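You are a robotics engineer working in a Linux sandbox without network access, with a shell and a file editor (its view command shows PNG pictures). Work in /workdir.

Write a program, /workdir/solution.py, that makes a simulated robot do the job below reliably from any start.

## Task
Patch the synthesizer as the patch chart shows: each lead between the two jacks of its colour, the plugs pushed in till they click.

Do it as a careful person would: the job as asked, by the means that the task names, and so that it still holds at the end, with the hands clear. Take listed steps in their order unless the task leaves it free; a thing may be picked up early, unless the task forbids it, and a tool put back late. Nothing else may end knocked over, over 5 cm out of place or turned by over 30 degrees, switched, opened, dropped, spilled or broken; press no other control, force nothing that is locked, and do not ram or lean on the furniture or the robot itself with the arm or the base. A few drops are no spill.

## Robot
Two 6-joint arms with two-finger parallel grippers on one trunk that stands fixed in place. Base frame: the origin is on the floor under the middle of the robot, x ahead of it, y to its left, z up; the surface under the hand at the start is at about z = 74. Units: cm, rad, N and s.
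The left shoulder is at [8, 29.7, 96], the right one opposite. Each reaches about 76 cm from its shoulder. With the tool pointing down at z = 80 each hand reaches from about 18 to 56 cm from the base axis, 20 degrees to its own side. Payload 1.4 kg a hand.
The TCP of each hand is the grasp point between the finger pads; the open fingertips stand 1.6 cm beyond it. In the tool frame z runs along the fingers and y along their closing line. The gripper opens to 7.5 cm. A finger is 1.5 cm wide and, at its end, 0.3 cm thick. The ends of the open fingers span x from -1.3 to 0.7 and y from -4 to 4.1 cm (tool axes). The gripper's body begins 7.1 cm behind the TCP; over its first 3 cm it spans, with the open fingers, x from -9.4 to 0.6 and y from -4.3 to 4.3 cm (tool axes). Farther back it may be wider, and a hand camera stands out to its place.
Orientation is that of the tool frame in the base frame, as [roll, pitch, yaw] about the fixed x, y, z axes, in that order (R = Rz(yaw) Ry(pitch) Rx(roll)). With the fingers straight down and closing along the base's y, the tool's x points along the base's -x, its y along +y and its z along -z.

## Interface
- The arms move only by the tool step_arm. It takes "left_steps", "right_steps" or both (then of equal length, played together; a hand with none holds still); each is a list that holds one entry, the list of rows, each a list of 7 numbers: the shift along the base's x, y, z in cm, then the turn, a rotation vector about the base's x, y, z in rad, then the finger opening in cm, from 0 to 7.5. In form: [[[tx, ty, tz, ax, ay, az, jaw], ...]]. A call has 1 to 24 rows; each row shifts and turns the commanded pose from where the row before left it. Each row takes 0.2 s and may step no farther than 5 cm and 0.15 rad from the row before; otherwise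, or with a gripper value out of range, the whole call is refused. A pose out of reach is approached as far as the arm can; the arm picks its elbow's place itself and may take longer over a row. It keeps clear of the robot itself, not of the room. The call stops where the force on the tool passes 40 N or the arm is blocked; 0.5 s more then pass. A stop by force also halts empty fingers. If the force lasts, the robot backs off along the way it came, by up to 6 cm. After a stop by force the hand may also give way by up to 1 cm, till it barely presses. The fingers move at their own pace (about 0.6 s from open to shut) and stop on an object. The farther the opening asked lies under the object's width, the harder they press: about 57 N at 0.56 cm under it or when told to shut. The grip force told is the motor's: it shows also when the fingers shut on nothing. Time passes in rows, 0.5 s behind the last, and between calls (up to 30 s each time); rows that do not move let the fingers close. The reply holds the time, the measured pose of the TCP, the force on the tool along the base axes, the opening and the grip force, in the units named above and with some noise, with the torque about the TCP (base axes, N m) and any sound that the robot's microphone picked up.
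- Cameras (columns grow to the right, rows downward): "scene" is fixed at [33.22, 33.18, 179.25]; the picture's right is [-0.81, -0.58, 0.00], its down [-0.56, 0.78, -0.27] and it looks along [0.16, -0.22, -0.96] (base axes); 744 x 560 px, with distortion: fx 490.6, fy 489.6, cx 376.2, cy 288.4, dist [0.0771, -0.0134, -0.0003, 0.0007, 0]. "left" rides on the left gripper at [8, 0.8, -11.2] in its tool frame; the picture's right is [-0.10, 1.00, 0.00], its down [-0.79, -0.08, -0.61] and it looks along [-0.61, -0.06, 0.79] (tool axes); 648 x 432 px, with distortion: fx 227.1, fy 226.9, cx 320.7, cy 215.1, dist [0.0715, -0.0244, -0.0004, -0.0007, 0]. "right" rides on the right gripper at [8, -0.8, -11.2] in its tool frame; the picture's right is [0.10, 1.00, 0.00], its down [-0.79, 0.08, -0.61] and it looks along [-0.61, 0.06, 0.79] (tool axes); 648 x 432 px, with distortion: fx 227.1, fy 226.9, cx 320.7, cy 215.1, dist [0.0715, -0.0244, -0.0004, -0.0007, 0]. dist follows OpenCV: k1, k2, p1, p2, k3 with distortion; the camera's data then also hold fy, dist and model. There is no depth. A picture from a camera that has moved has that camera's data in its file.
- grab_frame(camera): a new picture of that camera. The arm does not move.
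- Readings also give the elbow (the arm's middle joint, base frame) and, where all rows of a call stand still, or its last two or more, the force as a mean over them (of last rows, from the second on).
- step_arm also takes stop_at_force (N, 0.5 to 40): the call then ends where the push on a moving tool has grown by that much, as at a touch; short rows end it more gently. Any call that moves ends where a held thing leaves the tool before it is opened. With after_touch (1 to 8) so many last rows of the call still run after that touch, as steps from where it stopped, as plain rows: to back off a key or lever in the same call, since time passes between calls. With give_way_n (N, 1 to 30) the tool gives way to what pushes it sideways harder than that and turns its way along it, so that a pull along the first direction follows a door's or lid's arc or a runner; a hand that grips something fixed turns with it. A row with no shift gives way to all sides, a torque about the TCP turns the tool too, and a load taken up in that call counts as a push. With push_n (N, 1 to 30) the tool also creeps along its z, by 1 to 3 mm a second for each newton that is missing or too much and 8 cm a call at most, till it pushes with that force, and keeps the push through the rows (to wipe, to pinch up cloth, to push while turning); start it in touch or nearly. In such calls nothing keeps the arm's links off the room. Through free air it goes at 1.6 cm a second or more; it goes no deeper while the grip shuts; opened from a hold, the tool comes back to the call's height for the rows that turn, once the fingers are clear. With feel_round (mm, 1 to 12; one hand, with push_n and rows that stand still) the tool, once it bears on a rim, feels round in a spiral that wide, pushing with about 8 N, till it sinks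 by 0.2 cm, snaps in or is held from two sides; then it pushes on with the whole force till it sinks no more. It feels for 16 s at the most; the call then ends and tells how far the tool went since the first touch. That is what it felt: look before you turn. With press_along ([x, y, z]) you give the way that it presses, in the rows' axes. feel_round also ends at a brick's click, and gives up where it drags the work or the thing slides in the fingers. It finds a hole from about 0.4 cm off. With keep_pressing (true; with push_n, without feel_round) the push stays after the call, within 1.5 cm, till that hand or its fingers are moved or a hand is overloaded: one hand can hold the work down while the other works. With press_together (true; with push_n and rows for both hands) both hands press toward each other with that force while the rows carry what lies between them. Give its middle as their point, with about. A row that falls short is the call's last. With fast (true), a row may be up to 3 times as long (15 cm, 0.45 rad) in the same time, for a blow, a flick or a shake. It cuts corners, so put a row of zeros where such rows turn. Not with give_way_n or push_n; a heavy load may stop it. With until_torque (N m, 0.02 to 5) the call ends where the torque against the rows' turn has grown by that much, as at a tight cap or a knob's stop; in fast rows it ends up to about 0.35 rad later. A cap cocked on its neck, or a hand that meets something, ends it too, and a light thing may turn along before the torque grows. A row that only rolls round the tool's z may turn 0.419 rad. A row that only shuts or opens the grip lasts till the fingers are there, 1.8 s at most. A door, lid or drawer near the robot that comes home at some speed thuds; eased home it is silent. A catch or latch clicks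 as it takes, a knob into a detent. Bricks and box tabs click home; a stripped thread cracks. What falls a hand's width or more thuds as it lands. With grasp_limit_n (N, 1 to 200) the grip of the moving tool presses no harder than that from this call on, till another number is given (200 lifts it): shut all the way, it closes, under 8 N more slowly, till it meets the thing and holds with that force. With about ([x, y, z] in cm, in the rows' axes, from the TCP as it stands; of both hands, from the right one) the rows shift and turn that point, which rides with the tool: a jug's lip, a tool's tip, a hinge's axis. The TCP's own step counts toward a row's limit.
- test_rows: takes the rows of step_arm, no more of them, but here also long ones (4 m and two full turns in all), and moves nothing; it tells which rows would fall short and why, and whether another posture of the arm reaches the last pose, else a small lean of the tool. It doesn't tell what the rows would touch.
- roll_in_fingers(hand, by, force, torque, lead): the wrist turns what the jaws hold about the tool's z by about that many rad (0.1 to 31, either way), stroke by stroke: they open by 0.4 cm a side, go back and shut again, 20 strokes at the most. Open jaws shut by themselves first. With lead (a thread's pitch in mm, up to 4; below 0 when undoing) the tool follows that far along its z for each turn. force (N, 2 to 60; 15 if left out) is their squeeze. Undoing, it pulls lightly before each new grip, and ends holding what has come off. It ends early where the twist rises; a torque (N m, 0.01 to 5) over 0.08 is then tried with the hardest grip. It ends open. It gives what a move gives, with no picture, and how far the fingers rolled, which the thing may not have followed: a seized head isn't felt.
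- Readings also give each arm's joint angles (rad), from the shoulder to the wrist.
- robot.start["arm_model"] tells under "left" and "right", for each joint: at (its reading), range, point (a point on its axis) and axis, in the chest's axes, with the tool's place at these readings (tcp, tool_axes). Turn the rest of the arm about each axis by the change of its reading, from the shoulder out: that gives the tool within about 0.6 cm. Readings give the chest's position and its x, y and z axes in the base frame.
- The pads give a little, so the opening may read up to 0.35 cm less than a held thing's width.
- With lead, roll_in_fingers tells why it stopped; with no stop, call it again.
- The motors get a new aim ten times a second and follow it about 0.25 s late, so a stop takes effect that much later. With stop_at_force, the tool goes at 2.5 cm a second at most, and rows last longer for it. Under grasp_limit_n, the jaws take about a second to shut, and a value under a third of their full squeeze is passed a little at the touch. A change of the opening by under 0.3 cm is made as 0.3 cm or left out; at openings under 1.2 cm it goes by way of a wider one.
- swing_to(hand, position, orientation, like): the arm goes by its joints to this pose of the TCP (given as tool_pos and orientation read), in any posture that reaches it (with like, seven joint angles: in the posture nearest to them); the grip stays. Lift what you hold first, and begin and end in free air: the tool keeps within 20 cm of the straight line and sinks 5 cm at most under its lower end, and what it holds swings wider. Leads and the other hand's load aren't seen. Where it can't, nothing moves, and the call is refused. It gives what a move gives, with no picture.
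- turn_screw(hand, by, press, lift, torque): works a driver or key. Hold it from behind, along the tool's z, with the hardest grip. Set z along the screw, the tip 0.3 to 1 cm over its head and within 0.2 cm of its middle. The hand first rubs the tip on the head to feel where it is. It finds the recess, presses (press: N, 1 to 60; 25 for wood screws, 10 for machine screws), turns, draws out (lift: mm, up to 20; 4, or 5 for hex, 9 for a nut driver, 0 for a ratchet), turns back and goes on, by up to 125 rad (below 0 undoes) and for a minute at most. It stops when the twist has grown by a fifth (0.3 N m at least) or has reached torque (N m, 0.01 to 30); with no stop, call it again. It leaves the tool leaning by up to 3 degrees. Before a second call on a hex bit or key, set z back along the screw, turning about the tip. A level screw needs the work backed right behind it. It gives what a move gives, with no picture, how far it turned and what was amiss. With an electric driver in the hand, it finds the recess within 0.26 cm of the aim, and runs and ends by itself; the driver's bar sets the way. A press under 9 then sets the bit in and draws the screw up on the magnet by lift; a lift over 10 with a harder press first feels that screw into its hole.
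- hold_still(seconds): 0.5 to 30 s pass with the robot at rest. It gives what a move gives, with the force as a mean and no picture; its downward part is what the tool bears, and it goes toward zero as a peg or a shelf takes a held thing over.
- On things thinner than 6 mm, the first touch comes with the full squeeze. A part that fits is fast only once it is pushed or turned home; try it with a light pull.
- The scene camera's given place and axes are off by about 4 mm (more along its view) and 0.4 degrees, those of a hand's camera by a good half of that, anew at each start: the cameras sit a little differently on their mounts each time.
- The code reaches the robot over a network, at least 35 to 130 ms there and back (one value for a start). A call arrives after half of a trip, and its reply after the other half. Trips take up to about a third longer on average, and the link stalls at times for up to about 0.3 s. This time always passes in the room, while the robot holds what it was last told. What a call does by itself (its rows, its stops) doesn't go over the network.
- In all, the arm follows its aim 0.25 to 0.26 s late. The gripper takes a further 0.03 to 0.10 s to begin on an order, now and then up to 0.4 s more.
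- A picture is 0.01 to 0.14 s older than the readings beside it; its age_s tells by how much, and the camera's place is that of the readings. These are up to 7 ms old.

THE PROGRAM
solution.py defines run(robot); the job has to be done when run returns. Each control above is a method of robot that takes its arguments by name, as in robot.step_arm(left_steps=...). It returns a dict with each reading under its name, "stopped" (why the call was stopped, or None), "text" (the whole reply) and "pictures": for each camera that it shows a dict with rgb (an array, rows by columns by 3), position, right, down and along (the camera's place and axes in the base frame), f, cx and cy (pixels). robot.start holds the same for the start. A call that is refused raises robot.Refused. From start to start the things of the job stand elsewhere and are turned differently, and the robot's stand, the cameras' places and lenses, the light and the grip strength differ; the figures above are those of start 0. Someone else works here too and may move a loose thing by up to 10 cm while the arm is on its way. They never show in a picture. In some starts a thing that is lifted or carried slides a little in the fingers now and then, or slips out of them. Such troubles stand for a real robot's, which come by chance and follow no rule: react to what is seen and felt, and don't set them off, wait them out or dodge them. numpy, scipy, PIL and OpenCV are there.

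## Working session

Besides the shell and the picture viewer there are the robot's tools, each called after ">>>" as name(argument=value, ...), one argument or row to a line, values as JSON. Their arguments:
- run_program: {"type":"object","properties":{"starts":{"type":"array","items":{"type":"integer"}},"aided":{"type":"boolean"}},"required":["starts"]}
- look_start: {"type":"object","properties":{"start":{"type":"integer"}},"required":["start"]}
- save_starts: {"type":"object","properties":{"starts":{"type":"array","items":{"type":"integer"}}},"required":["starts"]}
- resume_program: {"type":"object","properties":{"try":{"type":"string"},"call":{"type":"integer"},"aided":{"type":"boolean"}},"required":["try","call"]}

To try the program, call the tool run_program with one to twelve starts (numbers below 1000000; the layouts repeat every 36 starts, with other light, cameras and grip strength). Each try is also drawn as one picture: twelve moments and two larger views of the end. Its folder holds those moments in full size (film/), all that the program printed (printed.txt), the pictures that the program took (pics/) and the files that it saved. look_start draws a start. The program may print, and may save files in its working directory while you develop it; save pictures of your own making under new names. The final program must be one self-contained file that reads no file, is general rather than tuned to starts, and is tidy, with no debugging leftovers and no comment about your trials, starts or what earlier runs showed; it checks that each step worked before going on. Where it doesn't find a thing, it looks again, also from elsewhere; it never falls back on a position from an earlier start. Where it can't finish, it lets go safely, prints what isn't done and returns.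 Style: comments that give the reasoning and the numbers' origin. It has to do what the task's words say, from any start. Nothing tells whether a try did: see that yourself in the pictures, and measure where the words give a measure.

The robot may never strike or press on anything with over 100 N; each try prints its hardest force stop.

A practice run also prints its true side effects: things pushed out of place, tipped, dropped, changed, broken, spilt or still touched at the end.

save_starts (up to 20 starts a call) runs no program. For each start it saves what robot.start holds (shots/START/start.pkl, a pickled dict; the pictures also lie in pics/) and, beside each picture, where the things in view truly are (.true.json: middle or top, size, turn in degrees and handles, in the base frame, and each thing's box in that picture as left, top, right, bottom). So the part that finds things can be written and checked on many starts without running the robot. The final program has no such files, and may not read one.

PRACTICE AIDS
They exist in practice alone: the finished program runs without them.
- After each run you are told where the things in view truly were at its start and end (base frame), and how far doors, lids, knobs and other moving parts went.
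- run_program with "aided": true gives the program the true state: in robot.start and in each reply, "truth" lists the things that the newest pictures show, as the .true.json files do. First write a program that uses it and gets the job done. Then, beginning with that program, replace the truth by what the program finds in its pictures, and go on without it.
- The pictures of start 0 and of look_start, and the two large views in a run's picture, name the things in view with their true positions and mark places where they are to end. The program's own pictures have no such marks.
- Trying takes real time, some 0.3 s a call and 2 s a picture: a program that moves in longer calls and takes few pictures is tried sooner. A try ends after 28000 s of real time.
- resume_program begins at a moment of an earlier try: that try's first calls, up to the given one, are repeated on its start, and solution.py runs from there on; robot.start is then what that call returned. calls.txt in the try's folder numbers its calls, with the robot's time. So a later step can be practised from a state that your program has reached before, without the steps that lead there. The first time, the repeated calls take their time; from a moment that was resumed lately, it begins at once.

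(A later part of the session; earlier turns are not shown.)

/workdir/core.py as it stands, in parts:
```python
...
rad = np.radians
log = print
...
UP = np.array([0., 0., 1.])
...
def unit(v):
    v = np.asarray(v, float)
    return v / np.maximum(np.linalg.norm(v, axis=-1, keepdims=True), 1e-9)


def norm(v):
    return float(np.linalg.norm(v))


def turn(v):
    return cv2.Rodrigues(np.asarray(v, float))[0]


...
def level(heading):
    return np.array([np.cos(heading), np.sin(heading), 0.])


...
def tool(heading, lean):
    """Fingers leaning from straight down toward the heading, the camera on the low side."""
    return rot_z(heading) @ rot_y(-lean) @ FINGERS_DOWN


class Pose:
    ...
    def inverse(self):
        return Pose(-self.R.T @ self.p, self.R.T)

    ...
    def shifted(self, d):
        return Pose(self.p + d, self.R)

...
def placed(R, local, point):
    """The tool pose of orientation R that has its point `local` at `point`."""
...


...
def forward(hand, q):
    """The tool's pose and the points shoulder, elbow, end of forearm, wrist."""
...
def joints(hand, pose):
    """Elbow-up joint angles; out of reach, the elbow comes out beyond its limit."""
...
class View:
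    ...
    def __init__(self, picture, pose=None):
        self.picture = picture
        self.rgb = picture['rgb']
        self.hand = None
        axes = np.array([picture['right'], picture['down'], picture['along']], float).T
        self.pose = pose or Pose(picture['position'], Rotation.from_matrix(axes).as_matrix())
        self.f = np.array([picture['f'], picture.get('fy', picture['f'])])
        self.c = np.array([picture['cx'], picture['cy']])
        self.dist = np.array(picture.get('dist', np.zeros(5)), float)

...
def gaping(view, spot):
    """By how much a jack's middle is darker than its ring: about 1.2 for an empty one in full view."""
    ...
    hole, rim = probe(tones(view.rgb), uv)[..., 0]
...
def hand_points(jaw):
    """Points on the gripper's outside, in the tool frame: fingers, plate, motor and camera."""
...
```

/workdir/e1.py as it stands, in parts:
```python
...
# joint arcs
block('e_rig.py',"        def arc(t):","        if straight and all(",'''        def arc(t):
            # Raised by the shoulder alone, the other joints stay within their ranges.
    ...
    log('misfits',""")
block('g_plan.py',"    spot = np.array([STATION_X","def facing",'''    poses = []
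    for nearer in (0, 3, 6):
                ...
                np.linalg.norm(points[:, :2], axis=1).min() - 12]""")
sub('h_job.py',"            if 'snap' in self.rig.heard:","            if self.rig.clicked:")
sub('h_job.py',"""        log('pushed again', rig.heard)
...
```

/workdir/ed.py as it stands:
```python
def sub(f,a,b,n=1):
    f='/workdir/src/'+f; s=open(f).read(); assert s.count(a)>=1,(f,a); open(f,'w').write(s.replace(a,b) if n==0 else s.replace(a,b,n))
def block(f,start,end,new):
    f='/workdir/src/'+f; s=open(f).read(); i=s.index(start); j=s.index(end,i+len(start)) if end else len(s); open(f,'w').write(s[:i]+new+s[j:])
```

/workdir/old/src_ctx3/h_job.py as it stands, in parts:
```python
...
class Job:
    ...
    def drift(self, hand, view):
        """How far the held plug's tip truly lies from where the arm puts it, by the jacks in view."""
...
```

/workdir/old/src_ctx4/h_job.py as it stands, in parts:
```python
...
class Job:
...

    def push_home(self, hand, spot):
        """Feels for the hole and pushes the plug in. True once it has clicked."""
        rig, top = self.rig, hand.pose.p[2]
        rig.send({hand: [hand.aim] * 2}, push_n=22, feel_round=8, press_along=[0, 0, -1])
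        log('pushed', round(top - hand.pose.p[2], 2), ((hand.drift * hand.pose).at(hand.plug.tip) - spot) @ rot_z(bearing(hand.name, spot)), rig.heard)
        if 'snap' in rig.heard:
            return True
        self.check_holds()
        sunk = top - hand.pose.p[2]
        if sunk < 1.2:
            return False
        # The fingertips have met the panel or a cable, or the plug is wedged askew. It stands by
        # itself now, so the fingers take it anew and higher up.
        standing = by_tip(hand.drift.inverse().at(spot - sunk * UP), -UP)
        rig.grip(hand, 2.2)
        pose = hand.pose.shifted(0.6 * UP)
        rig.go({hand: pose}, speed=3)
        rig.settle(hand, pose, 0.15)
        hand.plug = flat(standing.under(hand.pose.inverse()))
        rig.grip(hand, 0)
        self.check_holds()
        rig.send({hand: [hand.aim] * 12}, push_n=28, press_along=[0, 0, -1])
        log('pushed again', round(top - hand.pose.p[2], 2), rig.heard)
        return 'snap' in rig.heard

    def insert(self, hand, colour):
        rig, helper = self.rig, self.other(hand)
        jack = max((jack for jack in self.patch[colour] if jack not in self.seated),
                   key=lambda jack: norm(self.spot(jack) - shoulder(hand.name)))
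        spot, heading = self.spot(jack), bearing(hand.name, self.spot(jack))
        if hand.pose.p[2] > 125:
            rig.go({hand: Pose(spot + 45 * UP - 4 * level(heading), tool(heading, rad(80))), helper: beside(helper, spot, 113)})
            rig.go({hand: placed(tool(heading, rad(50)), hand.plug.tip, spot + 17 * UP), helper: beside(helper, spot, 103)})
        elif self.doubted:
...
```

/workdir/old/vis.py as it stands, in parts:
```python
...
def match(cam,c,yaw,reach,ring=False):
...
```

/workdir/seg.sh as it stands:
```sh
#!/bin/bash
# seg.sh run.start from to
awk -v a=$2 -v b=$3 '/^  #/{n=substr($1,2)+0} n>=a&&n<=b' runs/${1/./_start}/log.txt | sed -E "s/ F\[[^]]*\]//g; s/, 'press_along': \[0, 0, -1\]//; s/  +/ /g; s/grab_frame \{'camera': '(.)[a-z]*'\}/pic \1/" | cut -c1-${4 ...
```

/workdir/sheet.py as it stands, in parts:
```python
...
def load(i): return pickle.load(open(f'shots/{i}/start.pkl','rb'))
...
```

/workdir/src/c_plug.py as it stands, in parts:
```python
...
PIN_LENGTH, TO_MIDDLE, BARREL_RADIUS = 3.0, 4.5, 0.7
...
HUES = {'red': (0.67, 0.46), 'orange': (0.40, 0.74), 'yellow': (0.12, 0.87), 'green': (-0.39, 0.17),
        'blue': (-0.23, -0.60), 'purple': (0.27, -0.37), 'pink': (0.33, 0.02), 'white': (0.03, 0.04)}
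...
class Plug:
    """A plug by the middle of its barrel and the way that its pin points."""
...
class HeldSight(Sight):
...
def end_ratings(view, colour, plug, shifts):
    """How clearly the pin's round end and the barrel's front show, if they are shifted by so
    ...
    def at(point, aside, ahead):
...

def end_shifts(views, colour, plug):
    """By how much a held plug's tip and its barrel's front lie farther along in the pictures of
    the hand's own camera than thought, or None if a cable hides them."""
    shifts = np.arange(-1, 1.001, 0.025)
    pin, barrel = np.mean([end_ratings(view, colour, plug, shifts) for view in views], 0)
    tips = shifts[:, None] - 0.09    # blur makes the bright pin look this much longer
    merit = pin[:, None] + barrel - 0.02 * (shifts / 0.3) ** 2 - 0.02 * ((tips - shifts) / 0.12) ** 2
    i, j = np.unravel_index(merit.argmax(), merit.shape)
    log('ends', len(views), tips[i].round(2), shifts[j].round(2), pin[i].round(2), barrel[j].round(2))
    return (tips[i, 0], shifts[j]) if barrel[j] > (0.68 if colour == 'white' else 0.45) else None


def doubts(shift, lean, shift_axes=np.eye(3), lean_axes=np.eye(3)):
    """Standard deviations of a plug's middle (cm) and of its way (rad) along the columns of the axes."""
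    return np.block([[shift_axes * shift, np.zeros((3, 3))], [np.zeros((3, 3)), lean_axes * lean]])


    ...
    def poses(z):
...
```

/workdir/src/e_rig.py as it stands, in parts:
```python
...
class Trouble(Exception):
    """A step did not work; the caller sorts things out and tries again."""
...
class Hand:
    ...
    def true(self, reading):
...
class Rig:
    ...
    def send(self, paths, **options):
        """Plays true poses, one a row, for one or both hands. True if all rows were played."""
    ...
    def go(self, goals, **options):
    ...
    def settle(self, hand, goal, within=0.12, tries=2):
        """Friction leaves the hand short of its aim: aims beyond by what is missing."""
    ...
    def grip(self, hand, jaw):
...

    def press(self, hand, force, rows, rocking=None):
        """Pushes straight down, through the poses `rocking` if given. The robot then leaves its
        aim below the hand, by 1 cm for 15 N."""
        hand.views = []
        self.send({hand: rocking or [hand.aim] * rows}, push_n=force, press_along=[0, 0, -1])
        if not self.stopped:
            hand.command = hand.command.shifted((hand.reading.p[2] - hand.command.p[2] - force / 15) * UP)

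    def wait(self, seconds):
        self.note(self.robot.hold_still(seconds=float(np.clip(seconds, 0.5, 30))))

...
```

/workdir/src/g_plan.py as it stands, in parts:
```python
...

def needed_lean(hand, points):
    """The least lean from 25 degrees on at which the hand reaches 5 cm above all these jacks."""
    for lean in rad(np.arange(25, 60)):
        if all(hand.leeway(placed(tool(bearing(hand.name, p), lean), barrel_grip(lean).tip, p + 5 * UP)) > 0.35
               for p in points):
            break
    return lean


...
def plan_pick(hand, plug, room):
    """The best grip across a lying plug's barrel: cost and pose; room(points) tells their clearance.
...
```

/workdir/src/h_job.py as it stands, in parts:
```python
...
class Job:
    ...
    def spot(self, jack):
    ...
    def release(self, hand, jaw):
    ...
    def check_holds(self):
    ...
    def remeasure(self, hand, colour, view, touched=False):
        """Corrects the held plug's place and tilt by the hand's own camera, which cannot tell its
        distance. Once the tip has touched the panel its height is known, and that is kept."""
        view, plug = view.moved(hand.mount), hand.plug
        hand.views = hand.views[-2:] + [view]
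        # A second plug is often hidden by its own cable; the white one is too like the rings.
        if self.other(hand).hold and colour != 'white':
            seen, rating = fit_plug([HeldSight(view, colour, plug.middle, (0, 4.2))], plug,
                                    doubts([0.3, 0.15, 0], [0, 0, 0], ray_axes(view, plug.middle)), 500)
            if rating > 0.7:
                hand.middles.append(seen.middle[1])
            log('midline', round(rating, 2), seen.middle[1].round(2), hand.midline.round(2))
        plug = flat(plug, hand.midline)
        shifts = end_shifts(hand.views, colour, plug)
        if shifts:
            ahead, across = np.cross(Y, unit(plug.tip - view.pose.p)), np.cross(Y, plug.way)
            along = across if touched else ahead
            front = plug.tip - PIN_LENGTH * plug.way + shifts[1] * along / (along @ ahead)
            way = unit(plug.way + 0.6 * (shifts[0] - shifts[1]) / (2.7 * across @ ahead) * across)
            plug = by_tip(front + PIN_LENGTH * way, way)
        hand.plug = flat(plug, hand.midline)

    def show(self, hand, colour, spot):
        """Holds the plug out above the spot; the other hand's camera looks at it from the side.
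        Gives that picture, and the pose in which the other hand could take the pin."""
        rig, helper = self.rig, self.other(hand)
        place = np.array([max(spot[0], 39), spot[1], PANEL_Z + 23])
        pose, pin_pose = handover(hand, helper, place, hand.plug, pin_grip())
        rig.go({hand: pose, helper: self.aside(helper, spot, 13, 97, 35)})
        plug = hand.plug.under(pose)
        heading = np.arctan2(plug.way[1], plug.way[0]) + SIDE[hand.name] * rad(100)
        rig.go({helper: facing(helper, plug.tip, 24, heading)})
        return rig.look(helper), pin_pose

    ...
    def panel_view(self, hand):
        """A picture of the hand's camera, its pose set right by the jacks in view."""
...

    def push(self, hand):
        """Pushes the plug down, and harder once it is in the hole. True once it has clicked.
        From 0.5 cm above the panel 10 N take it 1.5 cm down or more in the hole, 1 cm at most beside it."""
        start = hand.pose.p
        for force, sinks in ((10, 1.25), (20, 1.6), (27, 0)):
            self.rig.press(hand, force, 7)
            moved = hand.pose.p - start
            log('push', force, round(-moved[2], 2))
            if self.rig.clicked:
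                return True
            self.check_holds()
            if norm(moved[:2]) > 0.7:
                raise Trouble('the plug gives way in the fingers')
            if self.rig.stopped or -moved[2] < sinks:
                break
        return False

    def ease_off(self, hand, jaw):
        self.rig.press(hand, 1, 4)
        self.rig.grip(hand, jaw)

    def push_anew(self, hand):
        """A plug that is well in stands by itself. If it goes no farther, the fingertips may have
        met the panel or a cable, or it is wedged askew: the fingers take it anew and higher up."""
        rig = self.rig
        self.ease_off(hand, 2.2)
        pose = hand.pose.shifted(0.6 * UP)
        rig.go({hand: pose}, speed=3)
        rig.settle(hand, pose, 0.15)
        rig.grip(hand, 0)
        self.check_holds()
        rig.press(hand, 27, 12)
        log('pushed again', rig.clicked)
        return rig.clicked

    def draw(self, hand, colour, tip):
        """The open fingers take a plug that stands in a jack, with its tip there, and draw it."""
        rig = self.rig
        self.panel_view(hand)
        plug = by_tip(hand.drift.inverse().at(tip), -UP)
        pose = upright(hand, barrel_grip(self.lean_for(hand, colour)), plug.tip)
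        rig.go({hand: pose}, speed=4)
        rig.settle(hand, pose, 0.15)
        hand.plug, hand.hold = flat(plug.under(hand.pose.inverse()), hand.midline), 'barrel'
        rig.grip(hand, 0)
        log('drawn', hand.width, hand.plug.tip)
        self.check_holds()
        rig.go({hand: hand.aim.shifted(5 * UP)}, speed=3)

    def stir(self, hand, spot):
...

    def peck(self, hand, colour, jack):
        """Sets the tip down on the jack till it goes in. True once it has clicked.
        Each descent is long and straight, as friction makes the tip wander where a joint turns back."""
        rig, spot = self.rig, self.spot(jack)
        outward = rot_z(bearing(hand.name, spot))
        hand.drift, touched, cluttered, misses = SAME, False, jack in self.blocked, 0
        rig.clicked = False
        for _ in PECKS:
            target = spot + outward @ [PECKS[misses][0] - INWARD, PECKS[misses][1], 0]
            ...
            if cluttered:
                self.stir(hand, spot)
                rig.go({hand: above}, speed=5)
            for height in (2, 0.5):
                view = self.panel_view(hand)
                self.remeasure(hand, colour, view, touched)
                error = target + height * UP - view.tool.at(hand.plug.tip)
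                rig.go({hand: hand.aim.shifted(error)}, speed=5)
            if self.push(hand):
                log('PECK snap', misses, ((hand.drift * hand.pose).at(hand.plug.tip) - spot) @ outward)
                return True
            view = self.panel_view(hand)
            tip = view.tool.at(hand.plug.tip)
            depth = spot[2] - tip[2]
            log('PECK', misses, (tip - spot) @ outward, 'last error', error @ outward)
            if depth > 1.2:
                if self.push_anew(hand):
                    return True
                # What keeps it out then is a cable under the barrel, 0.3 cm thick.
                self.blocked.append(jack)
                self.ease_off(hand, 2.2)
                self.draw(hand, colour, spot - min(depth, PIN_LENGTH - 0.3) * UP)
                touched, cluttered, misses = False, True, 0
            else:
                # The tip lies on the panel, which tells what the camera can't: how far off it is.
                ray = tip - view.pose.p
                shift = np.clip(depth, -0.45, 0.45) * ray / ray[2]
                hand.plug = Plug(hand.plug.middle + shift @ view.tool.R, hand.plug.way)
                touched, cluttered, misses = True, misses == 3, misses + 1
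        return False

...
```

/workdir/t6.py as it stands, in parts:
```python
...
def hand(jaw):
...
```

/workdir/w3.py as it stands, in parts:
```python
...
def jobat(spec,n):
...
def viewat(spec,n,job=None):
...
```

View /workdir/runs/032_start52/film.png

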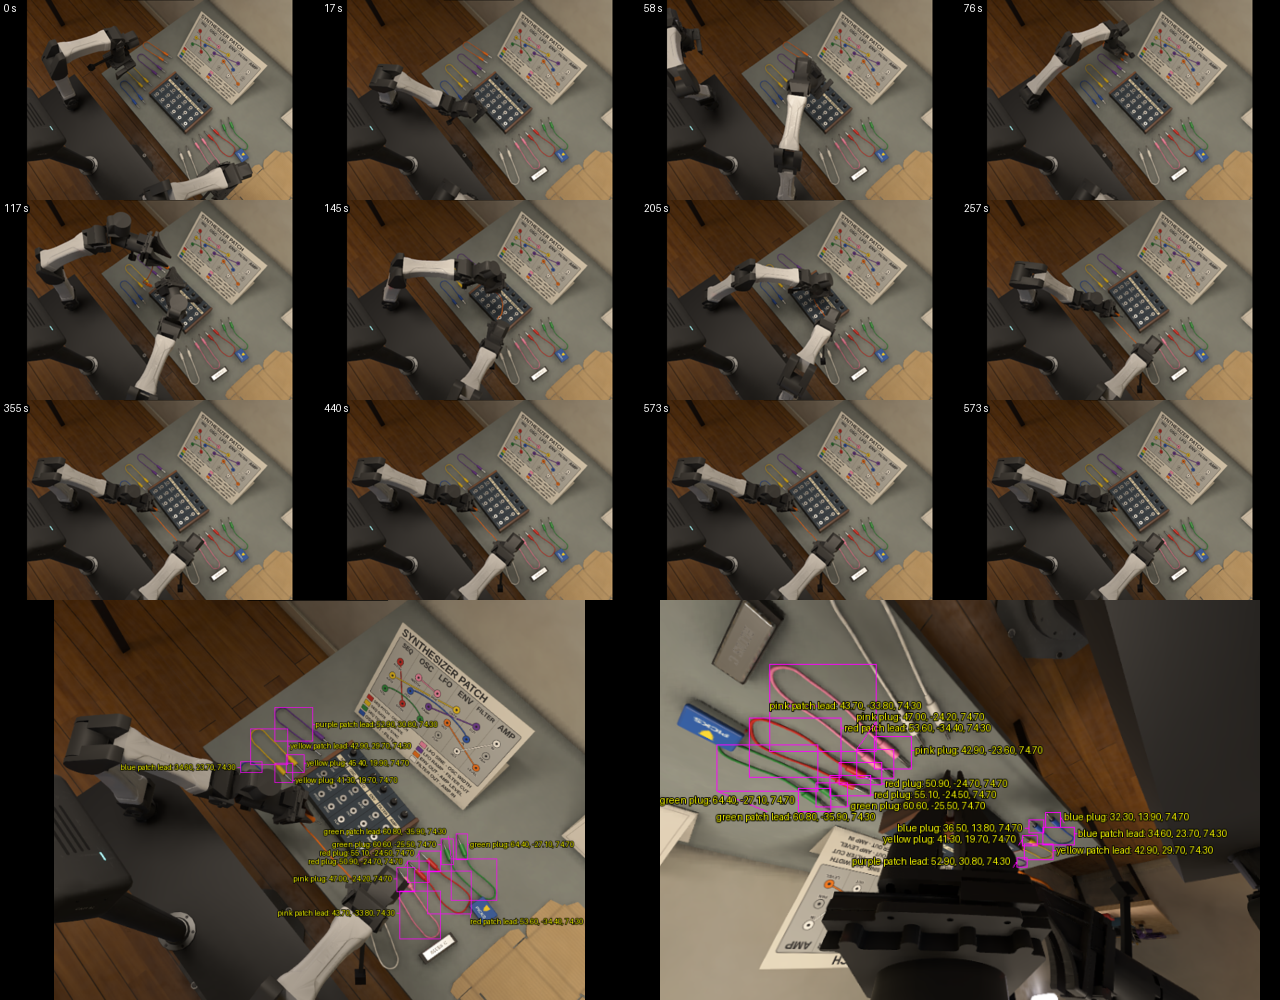

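```bash
cd /workdir && ./seg.sh 031.55 445 461 120 | grep -v "^drift"; python3 w3.py 031.55:447,449,451,454,456,458 031.36:413,415,417,420,422,424; sed -n '/^def gaping/,$p' src/d_table.py
```

```text
 #445 616.2 l:[41.58, 21.15, 100.46] w2.98 
STATE red 445 [('left', None), ('right', 'barrel')] t 616.2 real 1584
 #446 619.8 l:[37.35, 33.46, 109.31] w2.98 r:[38.25, 6.6, 93.96] w1.27 
 #447 pic r
synth [20, 20] 0.22
ends 1 [-0.16] -0.12 0.94 0.96
 #448 621.8 r:[38.16, 6.4, 88.78] w1.27 
 #449 pic r
ends 2 [0.19] 0.03 0.81 0.94
 #450 622.9 r:[38.25, 7.62, 87.32] w1.27 
 #451 pic r
ends 3 [0.16] 0.0 0.83 0.96
 #452 624.0 r:[38.39, 7.92, 86.03] w1.27 
 #453 625.9 r:[38.33, 7.88, 85.37] w1.27 {'push_n': 10} 
push 10 0.66
 #454 pic r
PECK 0 [-0.1 -0.05 0.12] last error [ 0.23 0.16 -1.41]
 #455 627.3 r:[37.7, 6.21, 89.36] w1.27 
 #456 pic r
ends 1 [0.36] 0.0 0.96 0.98
 #457 628.6 r:[38.23, 7.47, 87.88] w1.27 
 #458 pic r
ends 2 [0.36] 0.08 1.06 0.93
 #459 629.9 r:[38.42, 8.13, 86.0] w1.27 
 #460 631.9 r:[38.6, 8.33, 85.44] w1.27 {'push_n': 10} 
push 10 0.58
 #461 pic r
PECK 1 [ 0.33 -0.03 0.09] last error [ 0.61 0.27 -1.91]
def gaping(view, spot):
    """By how much a jack's middle is darker than its ring: about 1.2 for an empty one in full view."""
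    ring = np.array([level(a) for a in np.arange(16) * np.pi / 8])
    uv = view.pixel(spot + np.array([0.12 * ring, 0.62 * ring]))
    hole, rim = probe(tones(view.rgb), uv)[..., 0]
    return max(float(np.percentile(rim, 15) - hole.mean()), 0) * view.inside(uv).all()
```

View /workdir/v/a.jpg

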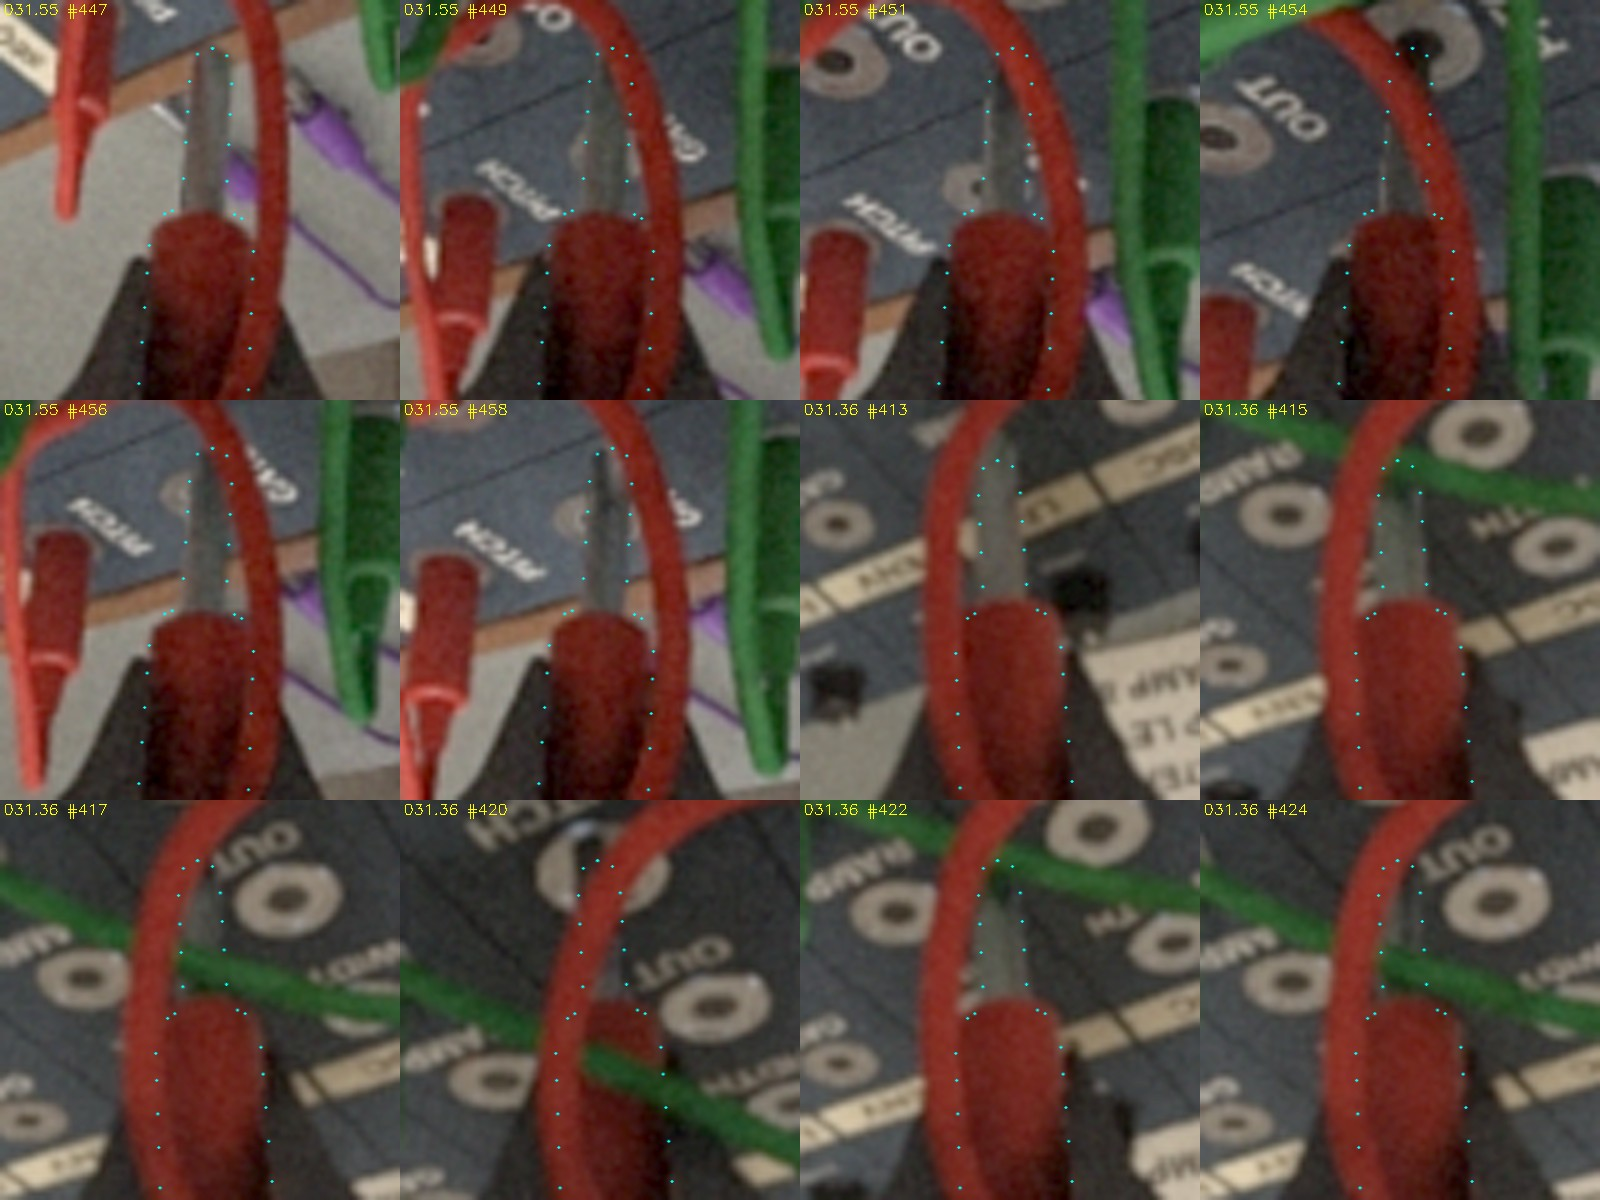

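```bash
cd /workdir && cat > y9.py <<'E'
import re,glob,numpy as np
rows=[]
for f in glob.glob('runs/031_start*/log.txt'):
    if '52' in f: continue
    second=False; first=True
    for l in open(f):
        if l.startswith('STATE'): second=("'barrel'" in l and "'pin'" not in l); col=l.split()[1]; first=True
        if l.startswith('PECK'): first=False
        m=re.match(r'ends (\d) \[(.*)\] (\S+) (\S+) (\S+)',l)
        if m: rows.append((second,first,*map(float,m.groups())))
r=np.array(rows)
for sec in (0,1):
  for first in (1,0):
    print('second',sec,'first peck',first)
    for lo,hi in ((0,.7),(.7,.85),(.85,1),(1,1.1),(1.1,1.2),(1.2,2)):
        s=r[(r[:,0]==sec)&(r[:,1]==first)&(r[:,5]>lo)&(r[:,5]<=hi)&(r[:,6]>.45)]
        if len(s): d=s[:,3]-s[:,4]; print(f'  pin {lo}-{hi} n {len(s)} tip-barrel mean {d.mean():.2f} sd {d.std():.2f} >0.2: {(abs(d)>.2).mean():.2f}  barrel mean {s[:,4].mean():.2f} sd {s[:,4].std():.2f}')
E
python3 y9.py
```

```text
second 0 first peck 1
  pin 0-0.7 n 12 tip-barrel mean 0.05 sd 0.07 >0.2: 0.00  barrel mean -0.05 sd 0.08
  pin 0.7-0.85 n 37 tip-barrel mean 0.01 sd 0.09 >0.2: 0.08  barrel mean -0.04 sd 0.10
  pin 0.85-1 n 76 tip-barrel mean 0.01 sd 0.10 >0.2: 0.08  barrel mean -0.02 sd 0.08
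  pin 1-1.1 n 57 tip-barrel mean -0.01 sd 0.06 >0.2: 0.00  barrel mean -0.01 sd 0.08
  pin 1.1-1.2 n 42 tip-barrel mean 0.01 sd 0.10 >0.2: 0.05  barrel mean -0.02 sd 0.08
  pin 1.2-2 n 43 tip-barrel mean 0.01 sd 0.04 >0.2: 0.00  barrel mean -0.14 sd 0.14
second 0 first peck 0
  pin 0-0.7 n 20 tip-barrel mean -0.00 sd 0.12 >0.2: 0.20  barrel mean 0.00 sd 0.04
  pin 0.7-0.85 n 51 tip-barrel mean 0.02 sd 0.12 >0.2: 0.14  barrel mean 0.00 sd 0.06
  pin 0.85-1 n 57 tip-barrel mean 0.00 sd 0.12 >0.2: 0.12  barrel mean 0.00 sd 0.06
  pin 1-1.1 n 37 tip-barrel mean 0.00 sd 0.08 >0.2: 0.03  barrel mean 0.01 sd 0.04
  pin 1.1-1.2 n 21 tip-barrel mean -0.00 sd 0.07 >0.2: 0.00  barrel mean 0.02 sd 0.06
  pin 1.2-2 n 12 tip-barrel mean -0.03 sd 0.10 >0.2: 0.08  barrel mean -0.00 sd 0.07
second 1 first peck 1
  pin 0-0.7 n 26 tip-barrel mean 0.01 sd 0.05 >0.2: 0.00  barrel mean -0.05 sd 0.12
  pin 0.7-0.85 n 80 tip-barrel mean 0.00 sd 0.07 >0.2: 0.01  barrel mean -0.02 sd 0.10
  pin 0.85-1 n 98 tip-barrel mean 0.03 sd 0.08 >0.2: 0.04  barrel mean -0.01 sd 0.08
  pin 1-1.1 n 31 tip-barrel mean 0.00 sd 0.08 >0.2: 0.00  barrel mean -0.06 sd 0.10
  pin 1.1-1.2 n 17 tip-barrel mean 0.05 sd 0.12 >0.2: 0.12  barrel mean -0.08 sd 0.10
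  pin 1.2-2 n 2 tip-barrel mean -0.05 sd 0.01 >0.2: 0.00  barrel mean -0.22 sd 0.07
second 1 first peck 0
  pin 0-0.7 n 24 tip-barrel mean 0.01 sd 0.10 >0.2: 0.08  barrel mean -0.01 sd 0.04
  pin 0.7-0.85 n 28 tip-barrel mean -0.01 sd 0.11 >0.2: 0.07  barrel mean 0.00 sd 0.05
  pin 0.85-1 n 48 tip-barrel mean -0.01 sd 0.13 >0.2: 0.12  barrel mean 0.00 sd 0.04
  pin 1-1.1 n 28 tip-barrel mean -0.02 sd 0.14 >0.2: 0.18  barrel mean 0.02 sd 0.05
  pin 1.1-1.2 n 12 tip-barrel mean -0.03 sd 0.10 >0.2: 0.08  barrel mean -0.01 sd 0.05
  pin 1.2-2 n 2 tip-barrel mean 0.08 sd 0.17 >0.2: 0.50  barrel mean 0.08 sd 0.03
```

```bash
cd /workdir && python3 - <<'E'
import re,glob
rows=[]
for f in sorted(glob.glob('runs/032_start*/log.txt')):
    ok=True
    for l in open(f):
        if l.startswith('TRIAL ('):
            t=[float(x) for x in re.search(r'tilt \[([^]]*)\]',l).group(1).split()]
            d=3.0 if 'direct' in l else float(re.search(r'stall (\S+)',l).group(1)) if 'stall' in l else None
            if ok and d is not None and d<3.01: rows.append((t[1],t[0],d))
            ok='z [' in l
        elif l.startswith('TRIAL'): ok=False
import numpy as np
r=np.array(rows); print(len(r))
for name,c,o in (('pitch (about y)',0,1),('roll',1,0)):
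    print(name)
    for v in range(-6,7):
        s=r[r[:,c]==v]
        if len(s): print(v,[f'{d:.1f}({int(x)})' for x,d in s[:,[o,2]]])
E
```

```text
61
pitch (about y)
-6 ['1.1(2)', '0.7(-4)']
-5 ['2.3(-2)']
-4 ['1.0(2)', '0.3(-1)', '1.0(2)', '0.9(3)']
-3 ['1.1(-1)', '3.0(1)', '3.0(2)']
-2 ['1.7(2)', '3.0(-1)', '2.8(-1)', '1.6(2)', '2.3(2)']
-1 ['1.9(0)', '3.0(0)', '3.0(1)', '3.0(0)', '3.0(-1)', '1.3(3)', '1.1(-3)', '1.9(0)', '1.1(-4)', '1.7(0)']
0 ['3.0(-1)', '3.0(1)', '1.3(3)', '3.0(-1)', '1.8(-2)', '1.9(-2)', '3.0(1)', '1.1(4)', '3.0(-1)', '1.7(-2)', '3.0(1)', '3.0(2)', '0.2(2)', '1.9(1)', '1.3(-2)']
1 ['1.9(1)', '1.4(3)', '3.0(0)', '1.1(-4)', '1.2(-1)', '1.4(5)', '1.1(-3)', '0.8(3)', '0.1(0)', '3.0(-1)']
2 ['1.4(4)', '1.0(-4)', '1.5(-2)', '1.3(0)', '1.5(-3)']
3 ['1.1(-1)', '0.7(2)']
4 ['1.2(1)', '0.8(2)', '1.0(-1)']
5 ['0.7(3)']
roll
-4 ['1.0(2)', '1.1(1)', '1.1(-1)', '0.7(-6)']
-3 ['1.1(1)', '1.1(-1)', '1.5(2)']
-2 ['1.8(0)', '1.9(0)', '1.7(0)', '2.3(-5)', '1.5(2)', '1.3(0)']
-1 ['3.0(0)', '3.0(-2)', '3.0(0)', '0.3(-4)', '1.1(-3)', '2.8(-2)', '3.0(0)', '1.2(1)', '3.0(-1)', '1.0(4)', '1.1(3)', '3.0(1)']
0 ['1.9(-1)', '3.0(1)', '3.0(-1)', '3.0(-1)', '1.3(2)', '0.1(1)', '1.9(-1)', '1.7(-1)']
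1 ['1.9(1)', '3.0(0)', '3.0(0)', '3.0(-3)', '1.2(4)', '3.0(-1)', '3.0(0)', '1.9(0)']
2 ['1.7(-2)', '1.0(-4)', '1.1(-6)', '1.6(-2)', '3.0(0)', '0.8(4)', '2.3(-2)', '1.0(-4)', '0.2(0)', '0.7(3)', '3.0(-3)']
3 ['1.3(0)', '1.4(1)', '0.8(1)', '1.3(-1)', '0.9(-4)', '0.7(5)']
4 ['1.4(2)', '1.1(0)']
5 ['1.4(1)']
```

```bash
cd /workdir && cat > e2.py <<'E'
from ed import *
block('e_rig.py',"    def press(self","    def wait(",'''    def press(self, hand, force, poses):
        """Pushes straight down all through the poses. The robot then leaves its aim below the
        hand, by 1 cm for 15 N."""
        hand.views = []
        self.send({hand: poses}, push_n=force, press_along=[0, 0, -1])
        if not self.stopped:
            hand.command = hand.command.shifted((hand.reading.p[2] - hand.command.p[2] - force / 15) * UP)

''')
sub('g_plan.py',"def needed_lean(",'''def rocking(hand, pivot, tilt, rise=0.):
    """Poses that rock the hand once round about a point and end as upright as they began."""
    aim, local = hand.aim, hand.pose.local(pivot)
    tilts = [tilt * level(a) for a in np.arange(9) * np.pi / 4] + [np.zeros(3)] * 2
    return [placed(turn(t) @ aim.R, local, aim.at(local) + h * UP)
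            for t, h in zip(tilts, np.linspace(0, rise, len(tilts)))]


def needed_lean(''')
block('c_plug.py',"def end_shifts(","def doubts(",'''def end_shift(views, colour, plug):
    """By how much a held plug lies farther along in the pictures of the hand's own camera than
    thought; 0 if a cable hides it. The pin counts less, as it hardly stands out from the panel."""
    shifts = np.arange(-1, 1.001, 0.025)
    pin, barrel = np.mean([end_ratings(view, colour, plug, shifts) for view in views], 0)
    pin = np.interp(shifts + 0.09, shifts, pin)    # blur makes the bright pin look this much longer
    best = (barrel + 0.4 * pin - 0.02 * (shifts / 0.3) ** 2).argmax()
    log('ends', len(views), shifts[best].round(2), pin[best].round(2), barrel[best].round(2))
    return shifts[best] * (barrel[best] > (0.68 if colour == 'white' else 0.45))


''')
block('h_job.py',"        shifts = end_shifts(","    def show(",'''        ahead = np.cross(Y, unit(plug.tip - view.pose.p))
        along = np.cross(Y, plug.way) if touched else ahead
        hand.plug = Plug(plug.middle + end_shift(hand.views, colour, plug) * along / (along @ ahead), plug.way)

''')
sub('h_job.py',"Corrects the held plug's place and tilt by the hand's own camera, which cannot tell its\n        distance.","Corrects the held plug's place by the hand's own camera, which cannot tell its\n        distance.")
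block('h_job.py',"    def push(self","    def draw(",'''    def push_home(self, hand, spot):
        """Pushes a plug that is in the hole. The pin fits so closely that a tilt of 2 degrees
        wedges it, so the hand rocks it ever wider. True once it has clicked."""
        rig, start = self.rig, hand.pose.p
        for force, tilt in ((20, 0), (22, 3.5), (22, 6), (27, 6)):
            if not rig.clicked:
                rig.press(hand, force, rocking(hand, hand.drift.inverse().at(spot), rad(tilt)))
                log('push', force, tilt, (hand.pose.p - start).round(2))
            if rig.clicked or rig.stopped:
                break
            self.check_holds()
            if norm((hand.pose.p - start)[:2]) > 1:
                raise Trouble('the plug gives way in the fingers')
        return rig.clicked

    def ease_off(self, hand, jaw):
        self.rig.press(hand, 1, [hand.aim] * 4)
        self.rig.grip(hand, jaw)

    def push_anew(self, hand, spot):
        """A plug that is well in stands by itself. If it goes no farther, the fingertips may have
        met the panel or a cable, or it is still wedged: the fingers take it anew and higher up."""
        rig = self.rig
        self.ease_off(hand, 2.2)
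        pose = hand.pose.shifted(0.6 * UP)
        rig.go({hand: pose}, speed=3)
        rig.settle(hand, pose, 0.15)
        rig.grip(hand, 0)
        self.check_holds()
        log('pushed again')
        return self.push_home(hand, spot)

''')
sub('h_job.py',"        rig.go({hand: hand.aim.shifted(5 * UP)}, speed=3)\n","""        pivot = plug.tip + PIN_LENGTH * UP
        if not all(rig.send({hand: rocking(hand, pivot, rad(4), rise)}) for rise in (2.5, 3.5)):
            raise Trouble('the plug sticks in its jack')
""")
block('h_job.py',"            if self.push(hand):","                # What keeps it out",'''            rig.press(hand, 10, [hand.aim] * 7)
            self.check_holds()
            view, depth = self.sound(hand, spot)
            log('PECK', misses, (view.tool.at(hand.plug.tip) - spot) @ outward)
            # On the panel the tip's height is known to 0.45 cm.
            if depth > 0.5 or rig.clicked:
                if self.push_home(hand, spot):
                    log('PECK snap')
                    return True
                view, depth = self.sound(hand, spot)
                log('PECK stalled', depth, gaping(view, spot))
            if depth > 1.2:
                if gaping(view, spot) > 0.6:
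                    raise Trouble('the plug has shifted in the fingers')
                if self.push_anew(hand, spot):
                    return True
''')
sub('h_job.py',"""                self.blocked.append(jack)
                self.ease_off(hand, 2.2)
""","""                self.ease_off(hand, 2.2)
                if rig.clicked:
                    return True
                self.blocked.append(jack)
""")
sub('h_job.py',"                ray = tip - view.pose.p\n","                ray = view.tool.at(hand.plug.tip) - view.pose.p\n")
sub('h_job.py',"    def peck(self",'''    def sound(self, hand, spot):
        """A picture, and how far below the spot it shows the held plug's tip to be."""
        view = self.panel_view(hand)
        return view, spot[2] - view.tool.at(hand.plug.tip)[2]

    def peck(self''')
sub('h_job.py',"""        rig.press(hand, 1, 4)
        self.release(hand, 2.8)
""","""        self.ease_off(hand, 2.8)
        hand.plug = hand.hold = None
""")
E
python3 e2.py && ./build.sh && sed -n '/    def sound/,/    def insert/p' src/h_job.py && cat > y10.py <<'E'
from w3 import *
import json
job=jobat('031.49',300)
for k in range(36):
    T={}
    for cam in ('scene','left','right'):
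        for t in json.load(open(f'shots/{k}/pics/000_{cam}.true.json'))['things']: T[(t['name'],tuple(t['centre']))]=t
    for col in HUES:
        lead=[np.array(c) for n,c in T if n==col+' patch lead']; pl=[np.array(c) for n,c in T if n==col+' plug']
        if not lead or not pl or min(norm(p[:2]) for p in pl)>27: continue
        way=unit((np.mean(pl,0)-lead[0])*[1,1,0])
        print(k,col,[(p[:2].tolist(),[round(plan_pick(h,Plug(p,way),lambda q:np.linalg.norm(q[:,:2],axis=1).min()-12)[0],1) for h in job.hands]) for p in pl])
E
python3 y10.py
```

```text
    def sound(self, hand, spot):
        """A picture, and how far below the spot it shows the held plug's tip to be."""
        view = self.panel_view(hand)
        return view, spot[2] - view.tool.at(hand.plug.tip)[2]

    def peck(self, hand, colour, jack):
        """Sets the tip down on the jack till it goes in. True once it has clicked.
        Each descent is long and straight, as friction makes the tip wander where a joint turns back."""
        rig, spot = self.rig, self.spot(jack)
        outward = rot_z(bearing(hand.name, spot))
        hand.drift, touched, cluttered, misses = SAME, False, jack in self.blocked, 0
        rig.clicked = False
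        for _ in PECKS:
            target = spot + outward @ [PECKS[misses][0] - INWARD, PECKS[misses][1], 0]
            above = upright(hand, hand.plug, hand.drift.inverse().at(target + 4 * UP))
            rig.go({hand: above}, speed=10)
            if cluttered:
                self.stir(hand, spot)
                rig.go({hand: above}, speed=5)
            for height in (2, 0.5):
                view = self.panel_view(hand)
                self.remeasure(hand, colour, view, touched)
                error = target + height * UP - view.tool.at(hand.plug.tip)
                rig.go({hand: hand.aim.shifted(error)}, speed=5)
            rig.press(hand, 10, [hand.aim] * 7)
            self.check_holds()
            view, depth = self.sound(hand, spot)
            log('PECK', misses, (view.tool.at(hand.plug.tip) - spot) @ outward)
            # On the panel the tip's height is known to 0.45 cm.
            if depth > 0.5 or rig.clicked:
                if self.push_home(hand, spot):
                    log('PECK snap')
                    return True
                view, depth = self.sound(hand, spot)
                log('PECK stalled', depth, gaping(view, spot))
            if depth > 1.2:
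                if gaping(view, spot) > 0.6:
                    raise Trouble('the plug has shifted in the fingers')
                if self.push_anew(hand, spot):
                    return True
                # What keeps it out then is a cable under the barrel, 0.3 cm thick.
                self.ease_off(hand, 2.2)
                if rig.clicked:
                    return True
                self.blocked.append(jack)
                self.draw(hand, colour, spot - min(depth, PIN_LENGTH - 0.3) * UP)
                touched, cluttered, misses = False, True, 0
            else:
                # The tip lies on the panel, which tells what the camera can't: how far off it is.
                ray = view.tool.at(hand.plug.tip) - view.pose.p
                shift = np.clip(depth, -0.45, 0.45) * ray / ray[2]
                hand.plug = Plug(hand.plug.middle + shift @ view.tool.R, hand.plug.way)
                touched, cluttered, misses = True, misses == 3, misses + 1
        return False

    def insert(self, hand, colour):
1 blue [([25.4, -4.5], [0.0, 0.0]), ([29.1, -6.3], [0.0, 0.0])]
10 blue [([24.0, 11.2], [0.0, 0.0]), ([28.2, 11.3], [0.0, 0.0])]
13 blue [([18.7, 6.0], [0.6, 0.0]), ([22.4, 4.0], [0.0, 0.0])]
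17 yellow [([22.1, 5.5], [0.0, 0.0]), ([26.3, 5.0], [0.0, 0.0])]
21 blue [([21.1, -1.3], [0.0, 0.0]), ([25.3, -1.3], [0.0, 0.0])]
25 blue [([21.1, 5.5], [0.0, 0.0]), ([25.3, 5.8], [0.0, 0.0])]
30 yellow [([24.6, 1.5], [0.0, 0.0]), ([28.6, 0.0], [0.0, 0.0])]
```

```bash
cd /workdir && ./seg.sh 031.49 362 403 130 | grep -v "^synth\|^drift" | cut -c1-150 | head -60; cat > y11.py <<'E'
from w3 import *
for n in (378,):
    job,v=viewat('031.49',n); h=v.hand; P=v.reading
    print(h.name,P.p,P.R[:,0],P.R[:,2])
    for p in (P.p,[20.83,7.66,76.46],[18.49,8.68,85.21]):
        Q=Pose(p,P.R); b=Q.at(hand_points(2.8)); k=np.linalg.norm(b[:,:2],axis=1).argmin(); print(b[k],norm(b[k][:2]),forward(h.name,joints(h.name,Q))[1].round(1).tolist(),joints(h.name,Q))
E
python3 y11.py
```

```text
 #362 536.8 r:[32.84, -8.77, 98.72] w2.78 
STATE blue 362 [('left', None), ('right', None)] t 536.8 real 1310
 #363 541.1 l:[10.92, 48.54, 100.26] w3.0 r:[14.26, -51.66, 101.1] w2.78 
 #364 pic s
lying blue [(np.float64(1.19), array([18.63, 6.14, 74.7 ])), (np.float64(1.18), array([22.16, 3.86, 74.7 ])), (np.float64(1.14), a
 #365 546.0 r:[40.31, -28.65, 107.65] w2.78 
 #366 549.6 r:[18.49, 8.68, 85.21] w2.78 {'right hand out of reach, approached as f': "row 15 (row 15: the arm would meet the robo
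blue lead: a move fell short (out of reach)
 #367 551.1 l:[10.91, 48.56, 100.27] w3.0 r:[18.52, 8.71, 85.23] w2.78 {'seconds': 1.0} 
 #368 552.1 l:[10.91, 48.56, 100.28] w3.0 
 #369 553.0 r:[18.51, 8.71, 85.2] w3.08 
 #370 554.8 r:[18.49, 8.6, 93.34] w3.08 
STATE blue 370 [('left', None), ('right', None)] t 554.8 real 1331
 #371 558.3 r:[43.5, -29.06, 111.97] w3.08 
 #372 559.1 r:[43.44, -29.25, 111.96] w3.08 {'right hand out of reach, approached as f': 'row 1 (row 1: joint 4 at its end (1 is a
 #373 562.0 l:[30.48, 25.24, 102.38] w3.0 
 #374 pic l
lying blue []
 #375 566.1 l:[10.76, 48.58, 100.16] w3.0 
 #376 567.7 r:[31.89, -21.58, 101.7] w3.08 
 #377 pic r
lying blue [(np.float64(1.23), array([22.02, 3.75, 74.7 ])), (np.float64(1.23), array([18.49, 5.99, 74.7 ])), (np.float64(1.23), a
 #378 573.2 r:[20.84, 7.07, 84.27] w2.78 
 #379 pic r
lying blue [(np.float64(1.17), array([22.01, 4.17, 74.7 ])), (np.float64(1.13), array([18.49, 6.47, 74.7 ])), (np.float64(0.88), a
 #380 574.8 r:[20.88, 7.68, 78.7] w2.78 
 #381 576.2 r:[20.83, 7.66, 76.46] w2.78 {'right hand out of reach, approached as f': "row 4 (row 4: the arm would meet the robot'
blue lead: a move fell short (out of reach)
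 #382 577.7 l:[10.76, 48.57, 100.14] w3.0 r:[20.82, 7.62, 76.43] w2.78 {'seconds': 1.0} 
 #383 578.7 l:[10.76, 48.57, 100.14] w3.0 
 #384 579.6 r:[20.82, 7.61, 76.42] w3.08 
 #385 581.4 r:[20.84, 7.36, 85.29] w3.08 
STATE blue 385 [('left', None), ('right', None)] t 581.4 real 1364
 #386 585.3 r:[45.88, -30.51, 113.34] w3.08 
 #387 586.2 r:[45.34, -30.53, 113.17] w3.08 {'right hand out of reach, approached as f': 'row 1 (row 1: joint 4 at its end (1 is a
 #388 589.7 l:[40.61, 26.19, 102.51] w3.0 
 #389 pic l
lying blue []
 #390 594.1 l:[10.97, 48.55, 100.23] w3.0 
 #391 595.5 r:[41.98, -21.08, 102.39] w3.08 
 #392 pic r
lying blue []
 #393 600.0 r:[13.97, -51.76, 100.98] w3.08 
 #394 604.8 l:[35.94, 8.58, 102.57] w3.0 
 #395 pic l
lying blue []
 #396 610.4 l:[10.89, 48.71, 100.2] w3.0 
 #397 615.1 r:[36.14, -2.7, 102.79] w3.08 
 #398 pic r
lying blue []
 #399 621.0 r:[14.14, -51.82, 100.93] w3.08 
 #400 pic s
lying blue [(np.float64(1.2), array([18.63, 6.14, 74.7 ])), (np.float64(1.17), array([22.16, 3.86, 74.7 ])), (np.float64(1.14), ar
 #401 625.8 r:[40.0, -28.65, 107.57] w2.78 
 #402 629.4 r:[18.38, 8.5, 85.36] w2.78 {'right hand out of reach, approached as f': "row 15 (row 15: the arm would meet the robot
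blue lead: a move fell short (out of reach)
 #403 630.9 l:[10.88, 48.69, 100.19] w3.0 r:[18.41, 8.52, 85.38] w2.78 {'seconds': 1.0} 
right [20.76  7.1  84.31] [-0.51 -0.85 -0.11] [ 0.02  0.11 -0.99]
[13.55 -2.08 96.83] 13.708019010320072 [[6.8, -28.2, 96.0], [13.0, -13.6, 117.1], [22.3, 8.3, 108.7], [22.6, 9.1, 101.3]] [1.17 0.64 1.51 0.88 1.55 0.13]
[13.62 -1.53 88.98] 13.70797074192848 [[6.8, -28.2, 96.0], [14.1, -10.7, 114.4], [22.4, 8.9, 100.8], [22.7, 9.6, 93.4]] [1.17 0.8  1.58 0.65 1.55 0.14]
[11.28 -0.51 97.73] 11.294048368891527 [[6.7, -28.1, 96.0], [12.0, -12.9, 116.9], [20.1, 9.9, 109.6], [20.4, 10.6, 102.2]] [1.23 0.66 1.45 0.93 1.56 0.2 ]
```

```bash
cd /workdir && cat > y12.py <<'E'
from w3 import *
import json
for d in sorted(glob.glob('runs/03[01]_start*')):
    spec=d[5:].replace('_start','.')
    try: job=jobat(spec,60)
    except Exception as e: continue
    out=[]
    for f in glob.glob(d+'/pics/*_left.json')+glob.glob(d+'/pics/*_right.json'):
        p=json.load(open(f)); h=job.rig.hands[f.split('_')[-1][:-5]]
        if '/000_' in f: continue
        pose=Pose(p['position'],Rotation.from_matrix(np.array([p['right'],p['down'],p['along']]).T).as_matrix())*h.given_mount.inverse()
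        q=joints(h.name,pose); r=2+26.4*np.sin(q[1]); out.append((round(np.hypot(6+r*np.cos(q[0]),30-r*np.sin(q[0])),1),int(f.split('/')[-1].split('_')[0])))
    print(spec,len(out),[float(a) for a,b in sorted(out)[:6]])
E
python3 y12.py
```

```text
030.36 36 [26.4, 26.5, 26.5, 26.6, 26.6, 26.6]
030.37 280 [20.7, 21.1, 21.1, 21.9, 21.9, 22.8]
030.38 237 [23.1, 23.1, 23.3, 23.3, 23.3, 23.4]
030.39 325 [20.3, 23.5, 23.5, 23.5, 24.4, 24.4]
030.40 296 [24.7, 24.9, 24.9, 24.9, 25.0, 25.1]
030.42 276 [23.8, 23.8, 23.9, 23.9, 24.3, 24.3]
030.43 260 [21.3, 21.3, 21.3, 21.3, 21.4, 21.4]
030.44 244 [16.2, 24.2, 24.4, 25.2, 25.6, 25.6]
030.45 241 [17.3, 21.0, 21.0, 21.0, 23.2, 23.2]
030.46 173 [22.0, 22.0, 22.0, 22.0, 22.7, 23.2]
030.47 305 [19.9, 22.4, 22.5, 22.5, 22.5, 22.5]
030.48 353 [20.2, 22.4, 22.6, 23.5, 24.9, 25.4]
031.36 360 [22.5, 24.6, 24.6, 24.6, 24.6, 24.6]
031.38 265 [23.1, 23.2, 23.2, 23.3, 23.3, 23.3]
031.40 289 [22.9, 22.9, 23.0, 23.9, 23.9, 24.6]
031.41 315 [22.3, 24.3, 24.3, 24.3, 24.3, 24.7]
031.46 275 [17.3, 20.7, 22.7, 23.2, 23.5, 23.5]
031.48 322 [20.4, 22.6, 22.7, 23.5, 24.1, 24.4]
031.49 126 [18.8, 20.4, 21.6, 22.1, 22.1, 22.3]
031.50 301 [21.3, 21.8, 22.2, 23.0, 23.0, 23.0]
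031.51 255 [21.3, 21.5, 21.5, 22.5, 22.5, 22.5]
031.52 272 [20.6, 22.9, 22.9, 22.9, 24.2, 24.2]
031.54 299 [22.7, 22.7, 22.8, 22.8, 24.6, 24.7]
031.55 312 [22.8, 22.9, 22.9, 22.9, 22.9, 22.9]
```

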